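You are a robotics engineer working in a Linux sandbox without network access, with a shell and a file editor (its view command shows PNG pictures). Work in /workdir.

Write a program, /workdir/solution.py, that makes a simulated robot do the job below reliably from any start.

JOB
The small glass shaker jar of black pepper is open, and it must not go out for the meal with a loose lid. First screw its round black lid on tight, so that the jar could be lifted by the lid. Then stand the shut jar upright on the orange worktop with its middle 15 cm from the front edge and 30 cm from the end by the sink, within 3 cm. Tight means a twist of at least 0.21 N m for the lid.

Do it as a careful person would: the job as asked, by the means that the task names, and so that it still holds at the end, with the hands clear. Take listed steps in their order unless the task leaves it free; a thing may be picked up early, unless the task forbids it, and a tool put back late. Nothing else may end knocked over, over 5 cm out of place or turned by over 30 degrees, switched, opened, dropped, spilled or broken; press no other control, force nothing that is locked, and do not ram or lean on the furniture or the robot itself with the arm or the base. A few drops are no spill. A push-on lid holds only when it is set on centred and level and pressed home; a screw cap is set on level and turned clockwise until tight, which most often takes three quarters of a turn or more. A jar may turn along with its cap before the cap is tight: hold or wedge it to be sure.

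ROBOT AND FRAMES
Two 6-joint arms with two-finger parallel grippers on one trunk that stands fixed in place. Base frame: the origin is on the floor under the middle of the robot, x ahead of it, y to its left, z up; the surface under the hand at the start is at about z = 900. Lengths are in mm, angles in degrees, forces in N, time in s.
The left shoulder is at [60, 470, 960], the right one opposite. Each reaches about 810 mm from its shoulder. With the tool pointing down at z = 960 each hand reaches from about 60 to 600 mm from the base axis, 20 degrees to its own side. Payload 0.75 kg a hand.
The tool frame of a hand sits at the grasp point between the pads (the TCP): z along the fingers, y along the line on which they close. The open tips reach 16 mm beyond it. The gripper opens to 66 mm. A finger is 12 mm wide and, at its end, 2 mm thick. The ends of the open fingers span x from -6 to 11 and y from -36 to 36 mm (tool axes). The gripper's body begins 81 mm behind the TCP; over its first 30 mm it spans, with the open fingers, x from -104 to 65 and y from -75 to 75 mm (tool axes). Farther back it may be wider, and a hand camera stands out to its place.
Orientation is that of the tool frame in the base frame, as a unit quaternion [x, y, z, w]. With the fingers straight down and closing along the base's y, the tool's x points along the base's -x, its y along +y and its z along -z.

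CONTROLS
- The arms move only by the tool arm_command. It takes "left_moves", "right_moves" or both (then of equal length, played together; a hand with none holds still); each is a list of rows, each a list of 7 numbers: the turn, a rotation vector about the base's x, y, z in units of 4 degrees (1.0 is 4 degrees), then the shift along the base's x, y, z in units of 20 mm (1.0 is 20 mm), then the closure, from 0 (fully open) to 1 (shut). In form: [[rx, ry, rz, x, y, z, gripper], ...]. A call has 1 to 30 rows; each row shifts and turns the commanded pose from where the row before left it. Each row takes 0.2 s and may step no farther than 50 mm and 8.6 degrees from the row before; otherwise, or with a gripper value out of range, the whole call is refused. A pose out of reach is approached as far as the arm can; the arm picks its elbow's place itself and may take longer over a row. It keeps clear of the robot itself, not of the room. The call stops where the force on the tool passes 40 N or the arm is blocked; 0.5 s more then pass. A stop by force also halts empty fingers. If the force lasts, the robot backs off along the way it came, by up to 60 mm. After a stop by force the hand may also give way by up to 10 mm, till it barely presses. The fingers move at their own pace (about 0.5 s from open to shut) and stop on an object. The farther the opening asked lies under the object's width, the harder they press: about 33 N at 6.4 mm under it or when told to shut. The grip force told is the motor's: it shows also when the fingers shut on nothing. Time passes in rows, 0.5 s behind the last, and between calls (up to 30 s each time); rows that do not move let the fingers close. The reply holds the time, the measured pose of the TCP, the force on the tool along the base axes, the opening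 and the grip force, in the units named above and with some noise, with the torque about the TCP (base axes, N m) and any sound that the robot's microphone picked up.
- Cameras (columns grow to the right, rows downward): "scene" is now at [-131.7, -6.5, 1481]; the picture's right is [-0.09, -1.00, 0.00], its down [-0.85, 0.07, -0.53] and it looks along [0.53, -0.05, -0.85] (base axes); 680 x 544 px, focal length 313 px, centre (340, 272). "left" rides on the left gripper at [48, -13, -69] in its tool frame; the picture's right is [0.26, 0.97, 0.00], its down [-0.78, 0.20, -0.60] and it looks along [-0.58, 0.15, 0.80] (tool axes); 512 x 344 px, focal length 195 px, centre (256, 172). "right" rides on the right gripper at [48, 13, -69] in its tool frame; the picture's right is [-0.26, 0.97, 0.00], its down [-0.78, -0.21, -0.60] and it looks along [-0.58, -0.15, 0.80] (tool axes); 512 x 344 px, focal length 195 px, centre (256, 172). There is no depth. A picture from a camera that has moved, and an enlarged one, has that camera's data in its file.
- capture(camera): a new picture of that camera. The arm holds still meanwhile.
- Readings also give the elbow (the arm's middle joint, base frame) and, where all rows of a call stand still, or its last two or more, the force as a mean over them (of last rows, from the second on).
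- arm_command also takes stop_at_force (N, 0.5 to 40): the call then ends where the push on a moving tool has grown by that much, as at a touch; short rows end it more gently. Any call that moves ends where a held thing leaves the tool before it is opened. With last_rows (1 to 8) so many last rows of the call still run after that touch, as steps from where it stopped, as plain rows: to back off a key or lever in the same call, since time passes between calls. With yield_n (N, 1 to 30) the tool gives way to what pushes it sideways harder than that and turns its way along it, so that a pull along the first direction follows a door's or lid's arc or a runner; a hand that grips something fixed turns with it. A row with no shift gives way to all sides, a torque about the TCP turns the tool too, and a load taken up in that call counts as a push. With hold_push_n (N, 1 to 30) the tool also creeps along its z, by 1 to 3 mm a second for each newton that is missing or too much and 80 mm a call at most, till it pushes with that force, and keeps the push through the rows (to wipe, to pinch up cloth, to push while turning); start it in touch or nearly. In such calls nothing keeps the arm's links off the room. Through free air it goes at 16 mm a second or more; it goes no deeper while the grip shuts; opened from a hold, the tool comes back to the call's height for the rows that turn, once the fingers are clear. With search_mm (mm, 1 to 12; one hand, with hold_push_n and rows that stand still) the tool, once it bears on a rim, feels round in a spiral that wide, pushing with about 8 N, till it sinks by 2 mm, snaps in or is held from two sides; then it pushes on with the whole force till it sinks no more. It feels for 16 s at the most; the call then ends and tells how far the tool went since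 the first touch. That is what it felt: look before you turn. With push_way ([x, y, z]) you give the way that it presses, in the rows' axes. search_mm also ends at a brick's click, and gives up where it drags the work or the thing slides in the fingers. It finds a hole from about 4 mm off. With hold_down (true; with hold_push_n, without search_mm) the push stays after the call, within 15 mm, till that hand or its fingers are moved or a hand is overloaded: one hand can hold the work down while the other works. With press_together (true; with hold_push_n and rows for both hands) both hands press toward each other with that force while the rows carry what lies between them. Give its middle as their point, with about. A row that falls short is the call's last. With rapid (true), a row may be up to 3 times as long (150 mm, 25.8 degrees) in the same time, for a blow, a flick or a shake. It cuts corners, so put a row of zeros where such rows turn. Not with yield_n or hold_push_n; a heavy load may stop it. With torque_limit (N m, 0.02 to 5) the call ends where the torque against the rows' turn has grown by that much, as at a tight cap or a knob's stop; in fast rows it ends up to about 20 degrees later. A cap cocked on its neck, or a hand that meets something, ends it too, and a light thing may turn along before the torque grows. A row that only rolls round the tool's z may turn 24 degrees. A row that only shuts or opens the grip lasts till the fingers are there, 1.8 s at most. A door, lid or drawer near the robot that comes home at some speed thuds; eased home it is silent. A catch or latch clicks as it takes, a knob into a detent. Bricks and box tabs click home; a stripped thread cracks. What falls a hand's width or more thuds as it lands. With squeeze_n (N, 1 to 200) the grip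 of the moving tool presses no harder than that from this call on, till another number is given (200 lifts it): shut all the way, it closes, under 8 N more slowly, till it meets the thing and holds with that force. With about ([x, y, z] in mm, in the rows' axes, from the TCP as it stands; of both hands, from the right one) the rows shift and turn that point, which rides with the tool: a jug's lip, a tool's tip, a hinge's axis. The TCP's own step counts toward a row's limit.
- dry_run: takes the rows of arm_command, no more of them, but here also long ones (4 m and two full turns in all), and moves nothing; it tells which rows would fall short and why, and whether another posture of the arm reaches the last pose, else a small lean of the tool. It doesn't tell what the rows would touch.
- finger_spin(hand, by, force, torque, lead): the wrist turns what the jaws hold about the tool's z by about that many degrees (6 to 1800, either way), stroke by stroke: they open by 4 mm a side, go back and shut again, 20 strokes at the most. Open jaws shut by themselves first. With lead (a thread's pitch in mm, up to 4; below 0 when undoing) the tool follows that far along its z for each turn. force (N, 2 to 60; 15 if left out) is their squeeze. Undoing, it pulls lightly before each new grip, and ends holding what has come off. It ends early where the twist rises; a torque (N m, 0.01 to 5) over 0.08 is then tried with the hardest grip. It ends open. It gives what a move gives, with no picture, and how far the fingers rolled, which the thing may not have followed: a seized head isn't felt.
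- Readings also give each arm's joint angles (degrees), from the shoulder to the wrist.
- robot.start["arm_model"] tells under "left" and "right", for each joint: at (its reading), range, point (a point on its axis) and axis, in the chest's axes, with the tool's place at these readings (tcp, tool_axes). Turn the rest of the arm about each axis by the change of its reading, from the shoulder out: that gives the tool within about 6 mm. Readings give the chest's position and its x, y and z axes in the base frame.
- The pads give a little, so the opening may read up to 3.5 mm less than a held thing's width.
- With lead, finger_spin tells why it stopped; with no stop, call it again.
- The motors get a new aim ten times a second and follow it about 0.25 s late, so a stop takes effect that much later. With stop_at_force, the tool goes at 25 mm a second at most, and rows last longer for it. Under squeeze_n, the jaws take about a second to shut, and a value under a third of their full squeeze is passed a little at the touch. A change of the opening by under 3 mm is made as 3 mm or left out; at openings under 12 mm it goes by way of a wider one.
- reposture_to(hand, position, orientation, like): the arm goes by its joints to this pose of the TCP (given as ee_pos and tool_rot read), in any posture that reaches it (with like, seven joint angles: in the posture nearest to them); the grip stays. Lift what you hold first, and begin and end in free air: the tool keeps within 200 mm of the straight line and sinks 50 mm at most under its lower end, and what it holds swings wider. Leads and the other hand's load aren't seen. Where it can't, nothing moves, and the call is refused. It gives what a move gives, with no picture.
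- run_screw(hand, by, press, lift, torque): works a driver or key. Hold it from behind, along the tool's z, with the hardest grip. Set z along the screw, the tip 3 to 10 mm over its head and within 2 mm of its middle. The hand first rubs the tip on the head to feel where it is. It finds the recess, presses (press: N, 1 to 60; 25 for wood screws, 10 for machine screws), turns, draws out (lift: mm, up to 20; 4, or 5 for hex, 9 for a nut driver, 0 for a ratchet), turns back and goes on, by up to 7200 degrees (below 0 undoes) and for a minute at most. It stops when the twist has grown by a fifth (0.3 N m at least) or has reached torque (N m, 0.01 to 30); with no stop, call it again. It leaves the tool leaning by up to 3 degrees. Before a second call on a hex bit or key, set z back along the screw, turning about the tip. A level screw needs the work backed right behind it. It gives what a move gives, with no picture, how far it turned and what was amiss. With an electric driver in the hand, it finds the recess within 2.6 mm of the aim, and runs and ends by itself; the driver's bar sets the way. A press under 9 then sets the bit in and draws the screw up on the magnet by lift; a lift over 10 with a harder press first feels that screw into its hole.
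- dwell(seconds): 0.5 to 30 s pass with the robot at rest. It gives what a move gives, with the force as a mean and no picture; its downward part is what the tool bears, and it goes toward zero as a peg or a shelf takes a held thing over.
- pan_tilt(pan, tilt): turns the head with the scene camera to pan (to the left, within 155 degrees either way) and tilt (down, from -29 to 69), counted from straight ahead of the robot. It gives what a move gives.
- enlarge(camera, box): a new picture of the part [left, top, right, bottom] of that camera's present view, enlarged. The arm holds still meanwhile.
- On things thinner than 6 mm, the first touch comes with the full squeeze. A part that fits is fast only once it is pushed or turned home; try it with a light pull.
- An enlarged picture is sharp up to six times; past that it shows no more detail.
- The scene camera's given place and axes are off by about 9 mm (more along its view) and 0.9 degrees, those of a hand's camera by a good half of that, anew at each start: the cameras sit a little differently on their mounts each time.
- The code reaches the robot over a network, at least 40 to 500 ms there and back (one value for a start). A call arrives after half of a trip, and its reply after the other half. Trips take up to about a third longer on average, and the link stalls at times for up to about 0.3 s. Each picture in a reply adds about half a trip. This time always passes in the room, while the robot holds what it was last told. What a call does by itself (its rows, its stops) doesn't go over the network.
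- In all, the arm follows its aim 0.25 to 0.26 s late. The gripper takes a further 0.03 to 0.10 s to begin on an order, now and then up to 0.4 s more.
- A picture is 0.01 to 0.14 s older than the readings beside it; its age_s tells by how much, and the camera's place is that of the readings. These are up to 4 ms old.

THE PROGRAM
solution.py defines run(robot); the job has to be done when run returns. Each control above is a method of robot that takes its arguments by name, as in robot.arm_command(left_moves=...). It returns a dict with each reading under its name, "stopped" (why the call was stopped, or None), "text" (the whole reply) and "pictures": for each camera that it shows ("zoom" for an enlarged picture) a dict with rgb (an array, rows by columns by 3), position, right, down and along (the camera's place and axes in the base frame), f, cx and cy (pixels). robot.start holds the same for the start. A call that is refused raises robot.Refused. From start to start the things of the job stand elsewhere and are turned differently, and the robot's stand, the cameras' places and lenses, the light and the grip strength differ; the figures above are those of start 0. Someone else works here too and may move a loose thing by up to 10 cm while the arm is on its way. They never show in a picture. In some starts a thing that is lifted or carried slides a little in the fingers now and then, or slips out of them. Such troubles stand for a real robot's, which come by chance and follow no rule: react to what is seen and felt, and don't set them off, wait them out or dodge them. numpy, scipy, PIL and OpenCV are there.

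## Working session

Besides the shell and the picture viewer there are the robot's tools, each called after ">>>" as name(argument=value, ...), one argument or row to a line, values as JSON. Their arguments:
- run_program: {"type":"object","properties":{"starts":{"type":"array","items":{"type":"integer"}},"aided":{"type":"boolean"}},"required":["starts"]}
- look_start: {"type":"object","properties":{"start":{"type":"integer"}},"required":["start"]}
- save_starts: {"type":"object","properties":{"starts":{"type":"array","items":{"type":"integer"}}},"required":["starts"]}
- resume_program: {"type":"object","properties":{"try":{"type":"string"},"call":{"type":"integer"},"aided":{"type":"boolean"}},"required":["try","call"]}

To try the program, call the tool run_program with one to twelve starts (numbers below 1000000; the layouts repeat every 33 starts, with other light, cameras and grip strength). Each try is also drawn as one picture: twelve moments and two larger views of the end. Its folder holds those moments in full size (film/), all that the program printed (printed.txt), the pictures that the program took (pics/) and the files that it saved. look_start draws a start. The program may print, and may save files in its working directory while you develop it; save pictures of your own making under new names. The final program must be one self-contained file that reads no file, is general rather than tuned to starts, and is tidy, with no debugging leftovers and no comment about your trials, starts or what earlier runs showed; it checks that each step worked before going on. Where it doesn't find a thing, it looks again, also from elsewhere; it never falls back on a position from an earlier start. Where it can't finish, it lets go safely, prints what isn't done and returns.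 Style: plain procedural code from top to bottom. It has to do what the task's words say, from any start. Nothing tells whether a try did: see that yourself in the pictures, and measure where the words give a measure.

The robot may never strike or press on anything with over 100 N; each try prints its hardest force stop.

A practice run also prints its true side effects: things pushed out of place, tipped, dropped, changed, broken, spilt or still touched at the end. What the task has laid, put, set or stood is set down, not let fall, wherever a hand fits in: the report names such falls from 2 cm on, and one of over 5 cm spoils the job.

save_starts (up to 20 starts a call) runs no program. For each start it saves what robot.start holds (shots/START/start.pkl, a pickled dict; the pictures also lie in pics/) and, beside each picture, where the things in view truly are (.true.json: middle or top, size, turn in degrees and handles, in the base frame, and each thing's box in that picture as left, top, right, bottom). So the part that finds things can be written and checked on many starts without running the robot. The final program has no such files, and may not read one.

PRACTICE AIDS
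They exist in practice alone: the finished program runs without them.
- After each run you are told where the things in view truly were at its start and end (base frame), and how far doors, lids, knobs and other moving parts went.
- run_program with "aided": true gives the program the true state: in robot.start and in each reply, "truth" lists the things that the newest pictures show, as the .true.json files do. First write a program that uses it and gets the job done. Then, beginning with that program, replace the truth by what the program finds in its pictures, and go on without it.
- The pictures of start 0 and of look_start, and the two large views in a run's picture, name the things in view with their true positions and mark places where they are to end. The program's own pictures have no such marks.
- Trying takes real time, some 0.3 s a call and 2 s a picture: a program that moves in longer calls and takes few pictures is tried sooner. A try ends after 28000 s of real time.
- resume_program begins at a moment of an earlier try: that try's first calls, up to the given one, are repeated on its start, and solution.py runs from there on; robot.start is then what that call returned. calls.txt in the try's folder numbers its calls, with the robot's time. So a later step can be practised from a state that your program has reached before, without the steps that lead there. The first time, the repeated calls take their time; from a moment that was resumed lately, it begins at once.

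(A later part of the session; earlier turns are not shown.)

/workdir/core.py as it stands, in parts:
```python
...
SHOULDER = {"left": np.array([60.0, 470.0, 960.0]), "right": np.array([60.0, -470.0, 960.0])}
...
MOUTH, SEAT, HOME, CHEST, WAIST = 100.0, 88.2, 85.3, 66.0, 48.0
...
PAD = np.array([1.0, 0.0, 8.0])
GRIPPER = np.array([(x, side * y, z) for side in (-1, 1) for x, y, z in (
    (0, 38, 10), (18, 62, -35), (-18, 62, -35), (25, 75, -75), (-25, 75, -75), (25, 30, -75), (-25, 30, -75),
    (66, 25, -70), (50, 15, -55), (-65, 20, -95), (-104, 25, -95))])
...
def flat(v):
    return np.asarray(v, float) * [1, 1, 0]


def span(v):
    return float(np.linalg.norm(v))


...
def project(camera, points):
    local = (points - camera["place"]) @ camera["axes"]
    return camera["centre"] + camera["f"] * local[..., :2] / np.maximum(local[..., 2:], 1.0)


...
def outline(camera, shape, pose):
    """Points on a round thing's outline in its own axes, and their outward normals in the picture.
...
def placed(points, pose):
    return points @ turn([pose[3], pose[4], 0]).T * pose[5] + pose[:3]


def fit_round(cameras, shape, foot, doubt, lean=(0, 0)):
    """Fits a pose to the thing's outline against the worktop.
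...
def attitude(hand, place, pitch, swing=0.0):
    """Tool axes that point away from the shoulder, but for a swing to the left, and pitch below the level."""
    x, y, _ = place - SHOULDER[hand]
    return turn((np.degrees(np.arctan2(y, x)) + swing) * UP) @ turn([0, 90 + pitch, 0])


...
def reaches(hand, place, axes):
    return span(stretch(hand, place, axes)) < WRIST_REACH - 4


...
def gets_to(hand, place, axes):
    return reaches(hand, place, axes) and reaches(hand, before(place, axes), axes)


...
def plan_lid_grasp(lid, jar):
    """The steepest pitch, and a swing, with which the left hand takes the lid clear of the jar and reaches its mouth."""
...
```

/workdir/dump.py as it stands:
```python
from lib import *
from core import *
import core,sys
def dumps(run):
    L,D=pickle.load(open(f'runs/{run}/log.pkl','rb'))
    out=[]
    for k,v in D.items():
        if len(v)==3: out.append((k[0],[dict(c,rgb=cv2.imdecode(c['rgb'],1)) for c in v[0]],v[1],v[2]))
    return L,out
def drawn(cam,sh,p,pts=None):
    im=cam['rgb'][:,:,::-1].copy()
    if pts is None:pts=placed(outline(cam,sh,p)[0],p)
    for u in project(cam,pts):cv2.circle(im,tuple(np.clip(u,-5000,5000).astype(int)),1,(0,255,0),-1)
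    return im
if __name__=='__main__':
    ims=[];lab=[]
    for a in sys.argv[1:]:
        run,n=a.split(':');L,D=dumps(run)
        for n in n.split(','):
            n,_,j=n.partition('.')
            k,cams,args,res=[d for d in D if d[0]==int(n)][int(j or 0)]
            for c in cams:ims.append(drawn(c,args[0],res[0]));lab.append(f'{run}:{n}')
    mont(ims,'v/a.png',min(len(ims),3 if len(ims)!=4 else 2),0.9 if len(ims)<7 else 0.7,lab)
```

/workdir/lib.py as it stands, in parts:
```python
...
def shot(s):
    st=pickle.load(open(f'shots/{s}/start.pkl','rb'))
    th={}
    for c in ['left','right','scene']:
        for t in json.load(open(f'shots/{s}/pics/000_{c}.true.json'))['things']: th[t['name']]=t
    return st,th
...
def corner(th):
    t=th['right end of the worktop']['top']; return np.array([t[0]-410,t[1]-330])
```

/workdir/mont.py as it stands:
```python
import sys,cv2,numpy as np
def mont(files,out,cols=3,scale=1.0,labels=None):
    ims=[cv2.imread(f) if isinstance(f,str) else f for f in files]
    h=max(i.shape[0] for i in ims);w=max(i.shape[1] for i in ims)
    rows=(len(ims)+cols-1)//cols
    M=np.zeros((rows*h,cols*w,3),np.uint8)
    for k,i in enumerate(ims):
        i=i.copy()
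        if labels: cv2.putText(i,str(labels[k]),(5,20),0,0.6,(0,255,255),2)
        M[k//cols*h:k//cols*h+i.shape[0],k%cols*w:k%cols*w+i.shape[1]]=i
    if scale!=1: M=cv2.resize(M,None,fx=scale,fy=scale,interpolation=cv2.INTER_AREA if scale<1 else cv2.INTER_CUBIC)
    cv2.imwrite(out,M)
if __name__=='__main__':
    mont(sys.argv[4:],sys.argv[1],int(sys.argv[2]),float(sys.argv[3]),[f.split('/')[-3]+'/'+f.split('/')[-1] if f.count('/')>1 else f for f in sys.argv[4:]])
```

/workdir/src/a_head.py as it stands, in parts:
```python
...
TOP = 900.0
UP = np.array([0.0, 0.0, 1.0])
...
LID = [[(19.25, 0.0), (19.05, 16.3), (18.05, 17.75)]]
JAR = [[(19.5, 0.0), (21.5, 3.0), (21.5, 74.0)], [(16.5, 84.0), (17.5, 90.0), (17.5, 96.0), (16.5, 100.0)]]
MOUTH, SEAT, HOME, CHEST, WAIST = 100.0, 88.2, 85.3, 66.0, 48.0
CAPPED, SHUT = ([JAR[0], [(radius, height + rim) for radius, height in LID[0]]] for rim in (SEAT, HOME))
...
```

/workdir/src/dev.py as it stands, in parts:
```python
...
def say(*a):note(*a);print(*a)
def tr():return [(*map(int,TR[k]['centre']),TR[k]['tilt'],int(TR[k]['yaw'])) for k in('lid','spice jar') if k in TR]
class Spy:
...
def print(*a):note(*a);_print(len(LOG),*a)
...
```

```bash
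cd /workdir && cat > t16.py <<'E'
from dump import *
ims=[];lab=[]
for run,ns in (('026_start9',(138,215)),('026_start14',(226,)),('026_start16',(237,)),('026_start30',(78,138))):
    L,D=dumps(run)
    for n in ns:
        k,cams,args,res=[d for d in D if d[0]==n][-1]
        c=cams[0];u=project(c,res[0][:3]).astype(int)
        im=cv2.resize(c['rgb'][u[1]-90:u[1]+70,u[0]-80:u[0]+80,::-1],None,fx=3,fy=3,interpolation=cv2.INTER_CUBIC)
        im=np.clip(im*1.6,0,255).astype(np.uint8)
        for p in project(c,placed(outline(c,args[0],res[0])[0],res[0])):cv2.circle(im,tuple(((p-u+[80,90])*3).astype(int)),1,(0,255,0),-1)
        ims.append(im);lab.append(f'{run}:{n}')
mont(ims,'v/a.png',3,1,lab)
E
python3 t16.py
```

```text
(no output)
```

View /workdir/v/a.png

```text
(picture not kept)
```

```bash
cd /workdir && cat > t17.py <<'E'
from dump import *
import glob
for d in sorted(glob.glob('runs/02[56]_*')):
    run=d[5:];L,D=dumps(run);seen=set()
    for k,cams,args,res in D:
        if args[2]!=(0.7,6,6,0):continue
        T={}
        for n,_,r in L[:k]:T.update({t['name']:t for t in r.get('truth',[])})
        key=(tuple(T['lid']['centre']) if T['lid']['centre'][2]>950 else 0)
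        if key in seen:continue
        seen.add(key)
        jar=flat(args[1])+TOP*UP
        o=[]
        for dx in (0,8):
            b,sb=fit_round(cams,JAR[:1],jar+[dx,0,0],(6,0,0,0))
            l,sl=fit_round(cams,LID,b[:3]+(SEAT+2)*UP,(0.3,6,0,0))
            o.append(f'{(b[:2]-jar[:2]).round(1)} {sb:.2f} z {l[2]-900:.1f} {sl:.2f}')
        print(run,k,T['lid']['centre'][2]-909,' | '.join(o),[round(fit_round(cams,s,jar,(5,0,0,0))[1],2) for s in (JAR,CAPPED,SHUT)])
E
python3 t17.py | sed 's/np.float64//g'
```

```text
025_start0 25 0.0 [ 0.  -0.3] 0.56 z 80.7 0.42 | [-0.  -0.3] 0.57 z 80.7 0.42 [(0.81), (0.4), (0.45)]
025_start0 77 88.0 [-0.4 -0.4] 0.57 z 88.2 0.77 | [-0.4 -0.4] 0.54 z 88.2 0.77 [(0.56), (0.82), (0.72)]
025_start0 124 88.0 [ 0.2 -0.1] 0.58 z 87.9 0.76 | [ 0.2 -0.1] 0.58 z 87.9 0.76 [(0.51), (0.83), (0.73)]
025_start0 205 86.0 [2.8 0.7] 0.60 z 85.4 0.69 | [2.9 0.7] 0.60 z 85.4 0.69 [(0.52), (0.73), (0.84)]
025_start0 262 86.0 [ 2.1 -0.3] 0.61 z 85.6 0.68 | [ 2.2 -0.3] 0.60 z 85.5 0.68 [(0.6), (0.73), (0.8)]
025_start21 25 0.0 [1.2 0.1] 0.41 z 79.5 0.39 | [1.2 0.1] 0.41 z 79.4 0.39 [(0.69), (0.38), (0.4)]
025_start21 83 88.0 [ 0.8 -0.2] 0.38 z 87.1 0.72 | [ 0.8 -0.2] 0.38 z 87.1 0.72 [(0.51), (0.66), (0.64)]
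025_start21 159 86.0 [2.5 0.4] 0.47 z 85.4 0.68 | [3.1 0.5] 0.48 z 84.8 0.68 [(0.54), (0.65), (0.72)]
025_start21 205 86.0 [ 2.4 -0.2] 0.48 z 85.7 0.69 | [ 2.4 -0.2] 0.49 z 85.7 0.69 [(0.47), (0.71), (0.77)]
025_start30 25 0.0 [0.8 0.3] 0.66 z 79.8 0.41 | [0.7 0.4] 0.64 z 79.7 0.33 [(0.81), (0.48), (0.46)]
025_start9 25 0.0 [-0.1 -0.1] 0.56 z 81.2 0.47 | [-0.1 -0.1] 0.58 z 81.1 0.46 [(0.78), (0.48), (0.48)]
026_start1 25 0.0 [-0.2  0.2] 0.62 z 80.6 0.43 | [-0.1  0.2] 0.62 z 80.6 0.43 [(0.87), (0.4), (0.45)]
026_start12 25 0.0 [ 0.1 -0. ] 0.67 z 80.9 0.41 | [-0.2 -0.1] 0.69 z 81.1 0.36 [(0.82), (0.53), (0.55)]
026_start12 86 88.0 [-0.5 -0.3] 0.71 z 88.7 0.76 | [-0.4 -0.3] 0.69 z 88.6 0.76 [(0.45), (0.89), (0.8)]
026_start12 158 87.0 [1.3 0.4] 0.70 z 87.0 0.68 | [1.3 0.4] 0.71 z 87.0 0.68 [(0.58), (0.89), (0.88)]
026_start12 207 87.0 [1.2 0.3] 0.69 z 87.0 0.70 | [1.2 0.3] 0.69 z 87.0 0.70 [(0.52), (0.87), (0.83)]
026_start12 259 87.0 [1.2 0.3] 0.61 z 87.1 0.67 | [2.3 0.8] 0.62 z 86.1 0.68 [(0.56), (0.84), (0.87)]
026_start12 303 87.0 [1.8 0.8] 0.63 z 86.5 0.67 | [2.  0.8] 0.66 z 86.4 0.67 [(0.54), (0.81), (0.84)]
026_start12 356 87.0 [1.1 0.4] 0.66 z 87.2 0.66 | [1.2 0.4] 0.63 z 87.0 0.66 [(0.56), (0.82), (0.85)]
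026_start12 395 87.0 [1.1 0.5] 0.63 z 87.0 0.68 | [1.1 0.5] 0.63 z 87.0 0.68 [(0.6), (0.81), (0.85)]
026_start12 435 87.0 [1.1 0.3] 0.59 z 87.1 0.68 | [3.  1.1] 0.61 z 85.5 0.68 [(0.56), (0.83), (0.86)]
026_start12 498 87.0 [1.3 0.3] 0.70 z 87.1 0.70 | [1.3 0.3] 0.70 z 87.0 0.70 [(0.51), (0.9), (0.85)]
026_start12 544 87.0 [1.1 0.2] 0.69 z 87.2 0.69 | [1.1 0.2] 0.69 z 87.2 0.69 [(0.54), (0.87), (0.86)]
026_start12 584 87.0 [1.4 0.4] 0.64 z 86.9 0.69 | [1.6 0.4] 0.66 z 86.8 0.69 [(0.48), (0.86), (0.85)]
026_start12 623 87.0 [1.2 0.2] 0.69 z 87.0 0.70 | [1.3 0.3] 0.69 z 87.0 0.70 [(0.57), (0.87), (0.85)]
026_start12 680 87.0 [1.3 0.3] 0.70 z 87.0 0.70 | [1.3 0.3] 0.70 z 87.0 0.70 [(0.5), (0.87), (0.85)]
026_start12 722 87.0 [1.7 0.5] 0.69 z 86.6 0.68 | [1.7 0.5] 0.66 z 86.7 0.68 [(0.52), (0.86), (0.85)]
026_start12 761 87.0 [1.5 0.4] 0.69 z 86.8 0.68 | [1.6 0.4] 0.70 z 86.8 0.68 [(0.48), (0.85), (0.87)]
026_start14 26 0.0 [-0.2 -0.3] 0.72 z 81.2 0.44 | [-0.2 -0.3] 0.72 z 81.2 0.44 [(0.86), (0.48), (0.5)]
026_start14 84 88.0 [-0.8 -0.3] 0.64 z 88.8 0.77 | [-0.8 -0.3] 0.64 z 88.8 0.77 [(0.53), (0.88), (0.7)]
026_start14 140 88.0 [-0.3 -0.4] 0.69 z 88.6 0.74 | [-0.3 -0.4] 0.70 z 88.5 0.74 [(0.45), (0.85), (0.72)]
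026_start14 226 86.0 [-0.9 -0.3] 0.69 z 86.1 0.71 | [-0.8 -0.3] 0.69 z 86.1 0.71 [(0.57), (0.84), (0.86)]
026_start14 351 86.0 [2.4 0.4] 0.56 z 85.9 0.70 | [2.5 0.4] 0.52 z 85.9 0.70 [(0.47), (0.72), (0.79)]
026_start14 424 85.0 [-0.8  0. ] 0.63 z 86.0 0.68 | [-0.8  0. ] 0.63 z 86.0 0.68 [(0.54), (0.74), (0.84)]
026_start16 25 0.0 [1.  0.2] 0.67 z 79.3 0.34 | [1.  0.2] 0.67 z 79.3 0.34 [(0.82), (0.52), (0.55)]
026_start16 91 88.0 [-0.1 -0.1] 0.62 z 88.3 0.70 | [-0.1 -0.1] 0.61 z 88.3 0.70 [(0.45), (0.87), (0.76)]
026_start16 170 86.0 [-0.1 -0.2] 0.63 z 85.5 0.67 | [-0.1 -0.2] 0.62 z 85.5 0.67 [(0.46), (0.8), (0.87)]
026_start16 237 86.0 [ 1.1 -0.2] 0.63 z 84.3 0.61 | [ 1.1 -0.2] 0.63 z 84.3 0.61 [(0.53), (0.76), (0.8)]
026_start16 325 86.0 [ 0.  -0.1] 0.64 z 85.4 0.69 | [ 0.1 -0.1] 0.62 z 85.2 0.69 [(0.49), (0.79), (0.86)]
026_start16 365 85.0 [-0.1 -0.3] 0.62 z 85.4 0.69 | [-0.1 -0.3] 0.62 z 85.4 0.69 [(0.48), (0.8), (0.89)]
026_start16 431 85.0 [ 4.3 -1.1] 0.57 z 84.2 0.61 | [ 4.3 -1.1] 0.57 z 84.2 0.61 [(0.56), (0.64), (0.69)]
026_start16 591 85.0 [-0.  -0.3] 0.60 z 85.3 0.70 | [-0.  -0.3] 0.60 z 85.3 0.70 [(0.48), (0.82), (0.91)]
026_start16 631 85.0 [-0.  -0.2] 0.61 z 85.2 0.68 | [-0.  -0.2] 0.62 z 85.2 0.68 [(0.5), (0.82), (0.92)]
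026_start16 696 85.0 [ 1.2 -0.1] 0.47 z 84.2 0.59 | [ 1.2 -0.1] 0.47 z 84.2 0.59 [(0.44), (0.65), (0.68)]
026_start17 24 0.0 [0.8 0.6] 0.62 z 79.8 0.37 | [0.8 0.6] 0.62 z 79.7 0.37 [(0.85), (0.48), (0.49)]
026_start17 80 88.0 [ 0.1 -0.1] 0.64 z 88.1 0.76 | [ 0.1 -0. ] 0.64 z 88.1 0.76 [(0.48), (0.88), (0.8)]
026_start17 135 88.0 [-0.  -0.2] 0.52 z 88.2 0.72 | [ 0.1 -0.2] 0.52 z 88.1 0.72 [(0.44), (0.78), (0.75)]
026_start17 224 85.0 [ 0.2 -0.2] 0.52 z 86.1 0.72 | [ 0.2 -0.2] 0.52 z 86.1 0.72 [(0.5), (0.7), (0.79)]
026_start17 275 85.0 [-0.8  0. ] 0.54 z 86.1 0.61 | [-0.8  0. ] 0.54 z 86.1 0.61 [(0.42), (0.66), (0.74)]
026_start3 24 0.0 [ 0.2 -0.2] 0.48 z 80.5 0.39 | [ 0.2 -0.1] 0.48 z 80.5 0.39 [(0.68), (0.37), (0.38)]
026_start3 75 88.0 [-0.2 -0.6] 0.44 z 88.5 0.71 | [-0.1 -0.6] 0.44 z 88.4 0.71 [(0.55), (0.75), (0.61)]
026_start3 120 88.0 [-0.2 -0.8] 0.54 z 88.5 0.73 | [-0.2 -0.8] 0.54 z 88.5 0.73 [(0.52), (0.74), (0.63)]
026_start3 198 85.0 [ 0.1 -0.6] 0.51 z 85.3 0.73 | [ 0.1 -0.6] 0.51 z 85.3 0.73 [(0.55), (0.64), (0.74)]
026_start3 248 85.0 [-0.5  0.2] 0.60 z 85.7 0.69 | [-0.6  0.2] 0.60 z 85.8 0.70 [(0.49), (0.76), (0.86)]
026_start30 25 0.0 [0.1 0.4] 0.61 z 80.2 0.36 | [0.3 0.4] 0.59 z 80.1 0.36 [(0.82), (0.52), (0.48)]
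026_start30 78 88.0 [-0.5 -0. ] 0.61 z 88.7 0.71 | [-0.5  0. ] 0.60 z 88.7 0.71 [(0.43), (0.88), (0.76)]
026_start30 138 87.0 [1.2 0.4] 0.56 z 86.9 0.69 | [1.3 0.4] 0.56 z 86.8 0.69 [(0.44), (0.86), (0.83)]
026_start9 25 0.0 [0.3 0. ] 0.58 z 80.4 0.46 | [ 0.2 -0. ] 0.59 z 80.5 0.46 [(0.8), (0.48), (0.49)]
026_start9 81 88.0 [-0.2 -0.2] 0.52 z 88.3 0.77 | [-0.2 -0.2] 0.53 z 88.3 0.77 [(0.46), (0.83), (0.7)]
026_start9 138 88.0 [-0.4 -0.1] 0.54 z 88.5 0.73 | [-0.3 -0.1] 0.54 z 88.4 0.73 [(0.5), (0.76), (0.65)]
026_start9 215 86.0 [0.3 0. ] 0.59 z 85.0 0.68 | [0.3 0. ] 0.60 z 84.9 0.68 [(0.49), (0.72), (0.78)]
026_start9 466 85.0 [ 0.3 -0.1] 0.63 z 84.9 0.70 | [ 0.4 -0.1] 0.63 z 84.9 0.70 [(0.54), (0.72), (0.83)]
026_start9 542 85.0 [-0.3 -0.3] 0.62 z 85.4 0.70 | [-0.2 -0.3] 0.62 z 85.3 0.70 [(0.58), (0.72), (0.84)]
026_start9 615 85.0 [ 2.4 -0.6] 0.64 z 86.0 0.62 | [ 4.6 -1.1] 0.66 z 84.3 0.62 [(0.49), (0.76), (0.8)]
```

```bash
cd /workdir && cat > t18.py <<'E'
from lib import *
import core
from core import *
def plan(l,j):
    try:return plan_lid_grasp(l,j)
    except Trouble:return None
from collections import Counter
rng=np.random.default_rng(0);C=Counter()
for s in range(33):
    _,th=shot(s);c=np.append(corner(th),900.)
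    jar=flat(th['spice jar']['centre'])+900*UP;lid=flat(th['lid']['centre'])+900*UP
    print(s,plan(lid,jar),int(span(flat(lid-SHOULDER['left']))),end='; ')
    for i in range(30):
        a=rng.uniform(0,6.28);d=rng.uniform(40,100)*np.array([np.cos(a),np.sin(a),0])
        l,j=(lid+d,jar) if i%2 else (lid,jar+d)
        if span(l-j)<55 or min(l[0],j[0])<c[0]+25:continue
        p=plan(l,j);C[p and p[0]]+=1
print(C)
_,th=shot(1);jar=flat(th['spice jar']['centre'])+900*UP;lid=flat(th['lid']['centre'])+900*UP
for pitch in (80,70,60,50,40):
    o=[]
    for swing in range(-60, 141, 10):
        axes = attitude("left", lid, pitch, swing)
        points = lid + 12 * UP + (GRIPPER - PAD) @ axes.T - jar
        points = np.vstack([points - back * axes[:, 2] for back in (0, 30, 60)])
        room = np.maximum(np.linalg.norm(points[:, :2], axis=1) - 22, points[:, 2] - MOUTH).min()
        o.append(f"{room:.0f}{'*' if gets_to('left',lid+12*UP,axes) else '+' if reaches('left',lid+12*UP,axes) else ''}")
    print(pitch,*o)
E
python3 t18.py
```

```text
0 (80, 0) 549; 1 None 609; 2 None 518; 3 (90, 110) 399; 4 (80, 60) 526; 5 (90, 0) 420; 6 (90, 0) 445; 7 (90, 110) 438; 8 (70, 70) 529; 9 (70, 0) 542; 10 (90, 0) 412; 11 (90, 60) 387; 12 (80, 70) 513; 13 (80, 0) 552; 14 (60, 10) 528; 15 (70, 30) 483; 16 (40, 80) 507; 17 (90, 40) 369; 18 (90, 0) 452; 19 (90, 0) 483; 20 (70, 0) 579; 21 (90, -10) 482; 22 (90, 0) 458; 23 (90, 90) 416; 24 (60, 30) 568; 25 (90, 90) 479; 26 (70, 80) 516; 27 (90, 0) 455; 28 (70, 0) 596; 29 (90, -30) 426; 30 (60, 0) 641; 31 (80, 0) 467; 32 (90, 0) 424; Counter({90: 305, 80: 150, 70: 111, 60: 105, None: 27, 50: 23, 40: 11})
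80 9 -5 -19 -10 1 -11 -19+ -4 10 -3 -10 -10 -1 -2 -3 -2 8 20 25 25 25
70 2 1+ -11+ -17+ -7+ -17+ -10+ 0+ 1+ -11+ -13+ -7+ -2 -2 -1 7 17 28 31 31 31
60 -7+ -8+ -9* -15* -6* -16* -8* -8* -8* -21* -12* -5+ -3+ -2 5 14 25 34 41 46 50
50 -12+ -12* -16* -19* -7* -20* -17* -11* -12* -14* -13* -8* -4+ 2+ 11 22 29 34 40 47 54
40 -11* -9* -19* -21* -7* -21* -19* -8* -12* -14* -14* -6* -2* 7+ 18 25 29 34 40 47 53
```

```bash
cd /workdir && ls && wc -l src/*.py && cat mk.sh ed.py ev.py && cat src/a_head.py src/b_geom.py
```

```text
base.py
core.py
dump.py
e2.py
e3.py
e4.py
e5.py
e6.py
e7.py
e8.py
ed.py
ev.py
kin.py
lg.py
lib.py
mk.sh
mont.py
ov.py
pics
prep.py
reg.py
runs
shots
solution.py
src
src_old1
start0
t1.py
t10.py
t11.py
t12.py
t13.py
t14.py
t15.py
t16.py
t17.py
t18.py
t2.py
t3.py
t4.py
t5.py
t6.py
t7.py
t8.py
t9.py
v
   53 src/a_head.py
   56 src/b_geom.py
   88 src/c_map.py
  148 src/d_things.py
   57 src/dev.py
    8 src/dev2.py
  198 src/e_arm.py
  359 src/f_steps.py
   65 src/g_run.py
 1032 total
cat src/[a-h]_*.py > core.py
cat core.py src/dev.py "$@" > solution.py
import re
def sub(f,a,b):
    f='src/'+f;s=open(f).read();assert s.count(a)==1,(f,a,s.count(a));open(f,'w').write(s.replace(a,b))
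def fn(f,name,new):
    f='src/'+f;s=open(f).read();m=re.search(r'^def %s\(.*?(?=^\n\n(def|# -)|^\n*\Z)'%name,s,re.S|re.M);assert m,name
    open(f,'w').write(s[:m.start()]+new.lstrip('\n')+s[m.end()+(0 if new else 2):])
import pickle,numpy as np,sys,glob,re
from scipy.spatial.transform import Rotation as R
np.set_printoptions(precision=1,suppress=True,linewidth=250)
for d in sorted(sum([glob.glob(f'runs/{a}*') for a in sys.argv[1:]],[]),key=lambda d:(d[:8],int(d.split('start')[1]))):
    L,D=pickle.load(open(d+'/log.pkl','rb'));N=open(d+'/notes.txt').read().split('\n')
    T={};ev=[];last={};mt=0;goal=None;rel={};mf=0
    for i,(n,k,r) in enumerate(L,1):
        t={t['name']:t for t in r.get('truth',[])};T.update(t)
        for h in('left','right'):
            if h+'_contact_force' in r:mf=max(mf,np.linalg.norm(r[h+'_contact_force']))
        for x in('lid','spice jar'):
            if x not in t:continue
            c=np.array(t[x]['centre']);
            if x!='lid':mt=max(mt,t[x]['tilt'])
            if 'left_ee_pos' not in r:continue
            held=None
            for h in('left','right'):
                p=np.array(r[h+'_ee_pos']);A=R.from_quat(r[h+'_tool_rot']).as_matrix()
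                if 25<r[h+'_finger_gap']<45 and np.linalg.norm(p-c)<(25 if x=='lid' else 40):held=(h,(c-p)@A)
            near=min(np.linalg.norm(np.array(r[h+'_ee_pos'])-c) for h in('left','right'))
            if x in last:
                c0,h0,n0=last[x]
                if held and h0 and np.linalg.norm(held[1]-h0[1])>3.5:ev.append(f'{i} SLID {x} {held[1]-h0[1]} tilt {t[x]["tilt"]}')
                if not held and not h0 and np.linalg.norm(c-c0)>5 and (x!='lid' or c0[2]<950):ev.append(f'{i} MOVED {x} {c0}->{c} tilt {t[x]["tilt"]} hand {n0:.0f}->{near:.0f}')
                if h0 and not held and (c0[2]-c[2]>(12 if x=='lid' else 3) or t[x]['tilt']>5):ev.append(f'{i} FELL {x} {c0}->{c} tilt {t[x]["tilt"]}')
            last[x]=(c,held,near)
    if not T:print(d[5:],len(L),[l for l in N if 'Letting' in l or 'one:' in l]);continue
    g=np.array(T['right end of the worktop']['top'][:2])-[260,30];j=T['spice jar'];l=T['lid']
    print(d[5:],len(L),'err',j['centre'][:2]-g,'lidz',l['centre'][2],'maxtilt',mt,'F%.0f'%mf,'tw',[x.split('[')[1].split(']')[0].split()[-3:] for x in N if 'turn_lid' in x and 'True' in x],'low',[x.split('None')[1] for x in N if 'lower_lid' in x and 'None' in x],'DONE' if any('Done' in x for x in N) else 'FAIL')
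    tr=[x for x in N if 'Letting' in x or 'Error' in x or 'not clear' in x or 'not worked' in x]
    for e in sorted(ev+tr[:5],key=lambda e:int(e.split()[0]) if e.split()[0].isdigit() else 9999)[:12]:print('     ',e)
"""Screws the lid on the pepper jar, then stands the jar at its place on the worktop.

The right hand holds the jar from the side and the left hand turns the lid from above.
The motors' readings are too coarse for a thread, so all is measured in one frame, that of
the scene camera: it maps the worktop's speckle, and each hand finds its true pose by
matching what its own camera sees to that map. Lengths are in mm, angles in degrees.
"""
from types import SimpleNamespace

import cv2
import numpy as np
from scipy.ndimage import map_coordinates
from scipy.optimize import least_squares
from scipy.spatial.transform import Rotation

TOP = 900.0
UP = np.array([0.0, 0.0, 1.0])
HANDS = ("left", "right")
SHOULDER = {"left": np.array([60.0, 470.0, 960.0]), "right": np.array([60.0, -470.0, 960.0])}
WRIST_REACH = 598.0
WRIST_TO_TCP = 200.0
JOINT_PLAY = np.array([0.2, 0.6, 0.0, 0.4, 0.2, 0.25, 0.2])
OPEN = 66.0
CLEAR = TOP + 170
PITCHES = (90, 80, 70, 60, 50, 40, 30, 22)
SIDE_PITCH, SIDE_SWING = 7, 25
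LOOKOUTS = {"left": [(380, 230), (440, 380), (380, 100)], "right": [(380, -120), (440, -20), (440, -220)]}

GOAL = np.array([150.0, 300.0])
TIGHT = 0.21

# Round things, as convex parts made of rings (radius, height over the foot).
LID = [[(19.25, 0.0), (19.05, 16.3), (18.05, 17.75)]]
JAR = [[(19.5, 0.0), (21.5, 3.0), (21.5, 74.0)], [(16.5, 84.0), (17.5, 90.0), (17.5, 96.0), (16.5, 100.0)]]
MOUTH, SEAT, HOME, CHEST, WAIST = 100.0, 88.2, 85.3, 66.0, 48.0
CAPPED, SHUT = ([JAR[0], [(radius, height + rim) for radius, height in LID[0]]] for rim in (SEAT, HOME))

# The outline of an open fingertip as the hand camera sees it, in tool axes.
FINGERTIP = np.array([[13.3, 40.9, -4.7], [8.9, 33.0, 15.3], [-0.7, 32.5, 14.2], [-7.5, 34.3, -5.8]])
PAD = np.array([1.0, 0.0, 8.0])
GRIPPER = np.array([(x, side * y, z) for side in (-1, 1) for x, y, z in (
    (0, 38, 10), (18, 62, -35), (-18, 62, -35), (25, 75, -75), (-25, 75, -75), (25, 30, -75), (-25, 30, -75),
    (66, 25, -70), (50, 15, -55), (-65, 20, -95), (-104, 25, -95))])

TRIM = np.array([21.0, 14.0])
MAP_X = np.arange(180.0, 800.0)
MAP_Y = np.arange(-600.0, 700.0)


class Trouble(Exception):
    """A step has not worked."""


# ---------------------------------------------------------------- geometry

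def unit(v):
    return v / np.linalg.norm(v, axis=-1, keepdims=True)


def flat(v):
    return np.asarray(v, float) * [1, 1, 0]


def span(v):
    return float(np.linalg.norm(v))


def turn(vector):
    """The rotation matrix of a rotation vector."""
    return cv2.Rodrigues(np.radians(np.asarray(vector, float)))[0]


def turn_between(old, new):
    return Rotation.from_matrix(new @ old.T).as_rotvec(degrees=True)


def camera_of(picture):
    """A picture with its camera; the columns of axes are right, down and along."""
    axes = np.array([picture["right"], picture["down"], picture["along"]], float).T
    return dict(rgb=picture["rgb"], place=np.array(picture["position"], float), f=picture["f"],
                axes=Rotation.from_matrix(axes).as_matrix(), centre=np.array([picture["cx"], picture["cy"]]))


def nudged(camera, step):
    """The camera shifted by step[:3] and turned by step[3:]."""
    return dict(camera, place=camera["place"] + step[:3], axes=turn(step[3:]) @ camera["axes"])


def project(camera, points):
    local = (points - camera["place"]) @ camera["axes"]
    return camera["centre"] + camera["f"] * local[..., :2] / np.maximum(local[..., 2:], 1.0)


def sample(image, pixels):
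    return map_coordinates(image, [pixels[..., 1] - 0.5, pixels[..., 0] - 0.5], order=1, mode="nearest")


def find_edges(image, pixels, normals, reach, least):
    """The strongest rise of the image along each normal, and whether it is a clear one."""
    offsets = np.linspace(-reach, reach, 33)
    lines = pixels[:, None] + offsets[:, None] * normals[:, None]
    rise = sample(image, lines + normals[:, None]) - sample(image, lines - normals[:, None])
    peak = offsets[(rise * (1 - 0.4 * (offsets / reach) ** 2)).argmax(1)]
    near = np.where(abs(offsets - peak[:, None]) < 2.1, rise, 0)
    weight = np.maximum(near - 0.5 * near.max(1, keepdims=True), 1e-9)
    found = pixels + (weight @ offsets / weight.sum(1))[:, None] * normals
    return found, (near.max(1) > least) & (abs(peak) < reach)
```

```bash
cd /workdir && cat src/c_map.py src/d_things.py
```

```text
# ---------------------------------------------------------------- the worktop as a map

def orange(rgb):
    """How surely each pixel shows the worktop's colour, from 0 to 1."""
    red, green, blue = np.moveaxis(cv2.GaussianBlur(rgb.astype(np.float32), (0, 0), 0.7) + 4, -1, 0)
    return np.clip(np.minimum((red / blue - 1.7) / 0.6, (red / green - 1.2) / 0.2), 0, 1)


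def from_above(camera, image, xs=MAP_X, ys=MAP_Y):
    """The image laid on the worktop, one cell to a millimetre; rows go with x, columns with y."""
    lens = np.array([[camera["f"], 0, camera["centre"][0] - 0.5], [0, camera["f"], camera["centre"][1] - 0.5], [0, 0, 1]])
    warp = lens @ camera["axes"].T @ np.column_stack([[0, 1, 0], [1, 0, 0], [xs[0], ys[0], TOP] - camera["place"]])
    laid = cv2.warpPerspective(image, warp, (len(ys), len(xs)), flags=cv2.INTER_LINEAR | cv2.WARP_INVERSE_MAP)
    depth = warp[2, 0] * np.arange(len(ys)) + warp[2, 1] * np.arange(len(xs))[:, None] + warp[2, 2]
    return laid * (depth > 10)


def speckle(camera):
    """The worktop's fine pattern from above with even contrast, and where the camera sees it."""
    shade = cv2.GaussianBlur(np.log(camera["rgb"][..., :2].astype(np.float32).sum(-1) + 10), (0, 0), 0.6)
    bare = cv2.erode((orange(camera["rgb"]) > 0.6).astype(np.float32), np.ones((3, 3)))
    seen = (from_above(camera, bare) > 0.999).astype(np.float32)

    def mean(image, width):
        return cv2.GaussianBlur(image * seen, (0, 0), width) / (cv2.GaussianBlur(seen, (0, 0), width) + 1e-6)

    shade = from_above(camera, shade)
    detail = (mean(shade, 0.7) - mean(shade, 4)) * seen
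    return detail / np.sqrt(mean(detail ** 2, 4) + 1e-5), seen


def match_patches(pattern, camera, reach, slack):
    """Points of the map and the pixels that show them, as far as they agree on one view."""
    detail, seen = speckle(camera)
    half, rim = 16, 16 + reach
    padded = np.pad(pattern, reach)
    guessed, found = [], []
    for i in range(half, len(MAP_X) - half, 14):
        for j in range(half, len(MAP_Y) - half, 14):
            cells = np.s_[i - half:i + half, j - half:j + half]
            if not seen[i, j] or seen[cells].mean() < 0.7:
                continue
            window = padded[i - half:i + rim + reach, j - half:j + rim + reach]
            fit = cv2.matchTemplate(window, detail[cells], cv2.TM_CCORR) / (2 * half) ** 2
            a, b = np.unravel_index(fit.argmax(), fit.shape)
            if fit[a, b] < 0.22 or min(a, b) == 0 or max(a, b) == 2 * reach:
                continue
            peak = [0.5 * (p - r) / (p - 2 * q + r - 1e-9) for p, q, r in (fit[a - 1:a + 2, b], fit[a, b - 1:b + 2])]
            guessed.append([MAP_X[i], MAP_Y[j], TOP])
            found.append([MAP_X[i] + a + peak[0] - reach, MAP_Y[j] + b + peak[1] - reach, TOP])
    guessed, found = np.reshape(guessed, (-1, 3)), np.reshape(found, (-1, 3))
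    agreed = np.zeros(len(found), bool)
    if len(found) >= 10:
        agreed = cv2.findHomography(guessed[:, :2], found[:, :2], cv2.RANSAC, slack, maxIters=10000)[1].ravel() > 0
    return found[agreed], project(camera, guessed[agreed]), agreed.sum() / max(len(found), 1)


def locate_camera(pattern, camera, rough=False):
    """The camera at its true pose with the matches that tell it, or None. rough widens the search."""
    guesses = [(0, 0)] + [(rise, yaw) for rise in (0, -15, 15) for yaw in (4, -4, 8, -8, 0) if rough and (rise or yaw)]
    for rise, yaw in guesses:
        step = np.array([0, 0, rise, 0, 0, yaw], float)
        for reach, slack in ((55 if rough else 22, 1.5), (10, 1.2), (3, 0.8)):
            points, pixels, share = match_patches(pattern, nudged(camera, step), reach, slack)
            if len(points) < 12:
                break
            step = least_squares(lambda x: np.append(project(nudged(camera, x), points) - pixels, x * np.repeat([0.01, 0.05], 3)),
                                 step, loss="soft_l1", f_scale=0.3).x
        else:
            if len(points) >= 30 and share > 0.5 and span(step[:3]) < 60 and span(step[3:]) < 14:
                return dict(nudged(camera, step), points=points, pixels=pixels)
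    return None


def scene_tilt(scene_place, views):
    """The turn of the scene camera that makes its map flat and square for the located views."""
    def misfit(x):
        errors = [0.05 * x[:2]]
        for view, step in zip(views, x[2:].reshape(-1, 6)):
            rays = (view["points"] - scene_place) @ turn([x[0], x[1], 0]).T
            points = scene_place + rays * (TOP - scene_place[2]) / rays[:, 2:]
            errors.append((project(nudged(view, step), points) - view["pixels"]).ravel())
        return np.concatenate(errors)

    x = least_squares(misfit, np.zeros(2 + 6 * len(views)), loss="soft_l1", f_scale=0.3, x_scale="jac").x
    return turn([x[0], x[1], 0])


# ---------------------------------------------------------------- finding things in pictures

def fit_mount(camera):
    """A hand camera's true pose in tool axes, from the open fingertips that it shows, or None."""
    points, ahead = [], []
    for side in (-1, 1):
        corners = FINGERTIP * [1, side, 1]
        for a, b, shares in zip(corners, corners[1:], ((0, 0.9, 12), (0.2, 0.8, 6), (0.15, 1, 12))):
            points.append(a + np.linspace(*shares)[:, None] * (b - a))
            ahead.append(points[-1] + 0.01 * side * (b - a))
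    points = np.vstack(points)
    normals = unit(project(camera, np.vstack(ahead)) - project(camera, points))[:, ::-1] * [-1, 1]
    red = cv2.GaussianBlur(camera["rgb"][..., 0].astype(np.float32), (0, 0), 0.8)
    shifts = np.mgrid[-18:19:1.5, -12:13:1.5, -21:22:1.5].reshape(3, -1).T
    pixels = project(camera, points - shifts[:, None])
    contrast = sample(np.sqrt(red), pixels + 3 * normals) - sample(np.sqrt(red), pixels - 3 * normals)
    step = np.append(shifts[np.clip(contrast, -4, 4).mean(1).argmax()], np.zeros(3))
    for reach in (6, 3, 3):
        edges, clear = find_edges(red, project(nudged(camera, step), points), normals, reach, 10)
        fit = least_squares(lambda x: np.append(((project(nudged(camera, x), points) - edges) * normals).sum(1)[clear] / 0.4,
                                                x[3:] / 0.3), step, loss="cauchy")
        step = fit.x
    return nudged(camera, step) if (abs(fit.fun[:-3]) < 2).sum() > 0.7 * len(points) else None


def outline(camera, shape, pose):
    """Points on a round thing's outline in its own axes, and their outward normals in the picture.

    A pose is the foot's place and the lean about x and y."""
    angles = np.radians(np.arange(0, 360, 4))
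    circle = np.column_stack([np.cos(angles), np.sin(angles), 0 * angles])
    parts = []
    for rings in shape:
        cloud = np.vstack([radius * circle + height * UP for radius, height in rings])
        pixels = project(camera, placed(cloud, pose)).astype(np.float32)
        hull = cv2.convexHull(pixels, returnPoints=False).ravel()
        hull = np.append(hull, hull[0])
        sides = np.diff(pixels[hull], axis=0).astype(float)
        way = np.append(0, np.cumsum(np.linalg.norm(sides, axis=1)))
        stations = (np.arange(90) + 0.5) / 90 * way[-1]
        points = np.column_stack([np.interp(stations, way, column) for column in cloud[hull].T])
        parts.append((points, unit(sides[np.searchsorted(way, stations) - 1])[:, ::-1] * [1, -1], pixels[hull]))
    kept = []
    for points, normals, own in parts:
        free = [all(cv2.pointPolygonTest(hull, tuple(pixel), True) < -3 for _, _, hull in parts if hull is not own)
                for pixel in project(camera, placed(points, pose))]
        kept.append((points[free], normals[free]))
    return np.vstack([k[0] for k in kept]), np.vstack([k[1] for k in kept])


def placed(points, pose):
    return points @ turn([pose[3], pose[4], 0]).T * pose[5] + pose[:3]


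def fit_round(cameras, shape, foot, doubt, lean=(0, 0)):
    """Fits a pose to the thing's outline against the worktop.

    doubt tells how far off the guess may be: sideways, in height, in lean and in size.
    Also gives the largest share of the outline that a camera shows."""
    guess, doubt = np.array([*foot, *lean, 1.0]), np.repeat(doubt, [2, 1, 2, 1])
    warmth = [cv2.GaussianBlur(c["rgb"][..., 0].astype(np.float32) - c["rgb"][..., 2], (0, 0), 0.7) for c in cameras]

    def sights(pose):
        for camera, image in zip(cameras, warmth):
            points, normals = outline(camera, shape, pose)
            pixels = project(camera, placed(points, pose))
            grain = max((pose[:3] - camera["place"]) @ camera["axes"][:, 2], 20) / camera["f"]
            least = max(4.0, 0.1 * np.percentile(sample(image, pixels + 3 / grain * normals), 75))
            yield camera, image, points, pixels, normals, grain, least

    grid = np.meshgrid(*[np.linspace(-1.5, 1.5, 13) if d else [0.0] for d in doubt[:3]])
    grid = np.reshape(grid, (3, -1)).T
    score = -0.02 * (grid ** 2).sum(1)
    for camera, image, points, _, normals, grain, least in sights(guess):
        pixels = project(camera, placed(points, guess) + (grid * doubt[:3])[:, None])
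        across = max(1 / grain, 1.5) * normals
        score += np.clip((sample(image, pixels + across) - sample(image, pixels - across)) / (4 * least), -1, 1).mean(1)
    x = np.append(grid[score.argmax()], np.zeros(3))
    for reach in (2.5, 1.2, 1.2):
        found = []
        for camera, image, points, pixels, normals, grain, least in sights(guess + x * doubt):
            edges, clear = find_edges(image, pixels, normals, max(reach / grain, 2.5), least)
            found.append((camera, points[clear], normals[clear] * grain, edges[clear], len(points)))

        def gaps(x):
            return [((project(c, placed(p, guess + x * doubt)) - e) * n).sum(1) for c, p, n, e, _ in found]

        x = least_squares(lambda x: np.append(np.concatenate(gaps(x)) / (0.25 * reach), x), x, loss="cauchy").x
    return guess + x * doubt, max((abs(gap) < 0.7).sum() / sight[4] for gap, sight in zip(gaps(x), found))


def likely_feet(camera, shape, box):
    """The few places within box (x from, to, y from, to) where the thing seems to stand, best first."""
    radius, height = shape[0][-1]
    feet = np.mgrid[box[0]:box[1]:3.0, box[2]:box[3]:3.0, TOP:TOP + 1].reshape(3, -1).T
    worktop = orange(camera["rgb"])
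    middle = project(camera, feet + 0.5 * height * UP)
    feet = feet[(sample(worktop, middle) < 0.5) & (middle > 0).all(1) & (middle < worktop.shape[::-1]).all(1)]
    away = unit(flat(feet - camera["place"]))
    across = np.cross(UP, away)
    spots = [(angle, 0) for angle in range(90, 271, 30)]
    if len(shape) == 1:
        spots += [(angle, height) for angle in range(-90, 91, 30)]
    else:
        spots += [(angle, z) for angle in (-90, 90) for z in range(10, 71, 10)]

    def ring(image, r):
        return np.mean([sample(image, project(camera, feet + r * np.cos(np.radians(angle)) * away
                                              + r * np.sin(np.radians(angle)) * across + z * UP)) for angle, z in spots], axis=0)

    light = camera["rgb"][..., 0].astype(np.float32)
    dark = sample(cv2.blur(light, (3, 3)), project(camera, feet + height * UP)) < 0.7 * ring(light, radius + 8)
    score = ring(worktop, radius + 7) - ring(worktop, radius - 6) - 0.5 * ring(worktop, 0) - 0.5 * ~dark
    score += 0.2 * (ring(worktop, radius + 2) - ring(worktop, radius - 2))
    best = []
    while len(best) < 3 and len(feet) and score.max() > 0.45:
        best.append(feet[score.argmax()])
        score[np.linalg.norm(feet - best[-1], axis=1) < 15] = 0
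    return best


def first_border(tiled, across, along):
    """The straight line where the tiles begin along an image's first axis: a point and a way."""
    total = np.cumsum(tiled, axis=0)
    rise = total[30:] - 2 * total[15:-15] + total[:-30]
    first = (rise - 0.2 * total[:-30]).argmax(0)
    points = np.column_stack([across[first + 15] + 0.5, along])[rise[first, np.arange(len(along))] > 6]
    best = []
    for a in points[::10]:
        for slope in np.arange(-0.1, 0.1, 0.005):
            best = max(best, points[abs((points - a) @ [1, slope]) < 2.5], key=len)
    if len(best) < 120:
        raise Trouble("the worktop's edges were not found")
    line = cv2.fitLine(best.astype(np.float32), cv2.DIST_L2, 0, 0.01, 0.01).ravel().astype(float)
    return line[2:], line[:2] * np.sign(line[1])


def worktop_frame(cameras):
    """The worktop's front corner by the sink, and the ways from it to the back and along the front."""
    warmth = np.max([from_above(c, c["rgb"][..., 0].astype(np.float32) - c["rgb"][..., 2]) for c in cameras], axis=0)
    tiled = np.clip((warmth / np.percentile(warmth, 80) - 0.48) / 0.25, 0, 1)
    front, along = first_border(tiled, MAP_X, MAP_Y)
    end = first_border(tiled.T, MAP_Y, MAP_X)[0][::-1]
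    corner = np.append(front + (end - front) @ along * along, TOP)
    ways = np.array([[along[1], -along[0], 0], [along[0], along[1], 0]])
    return corner - TRIM @ ways, ways
```

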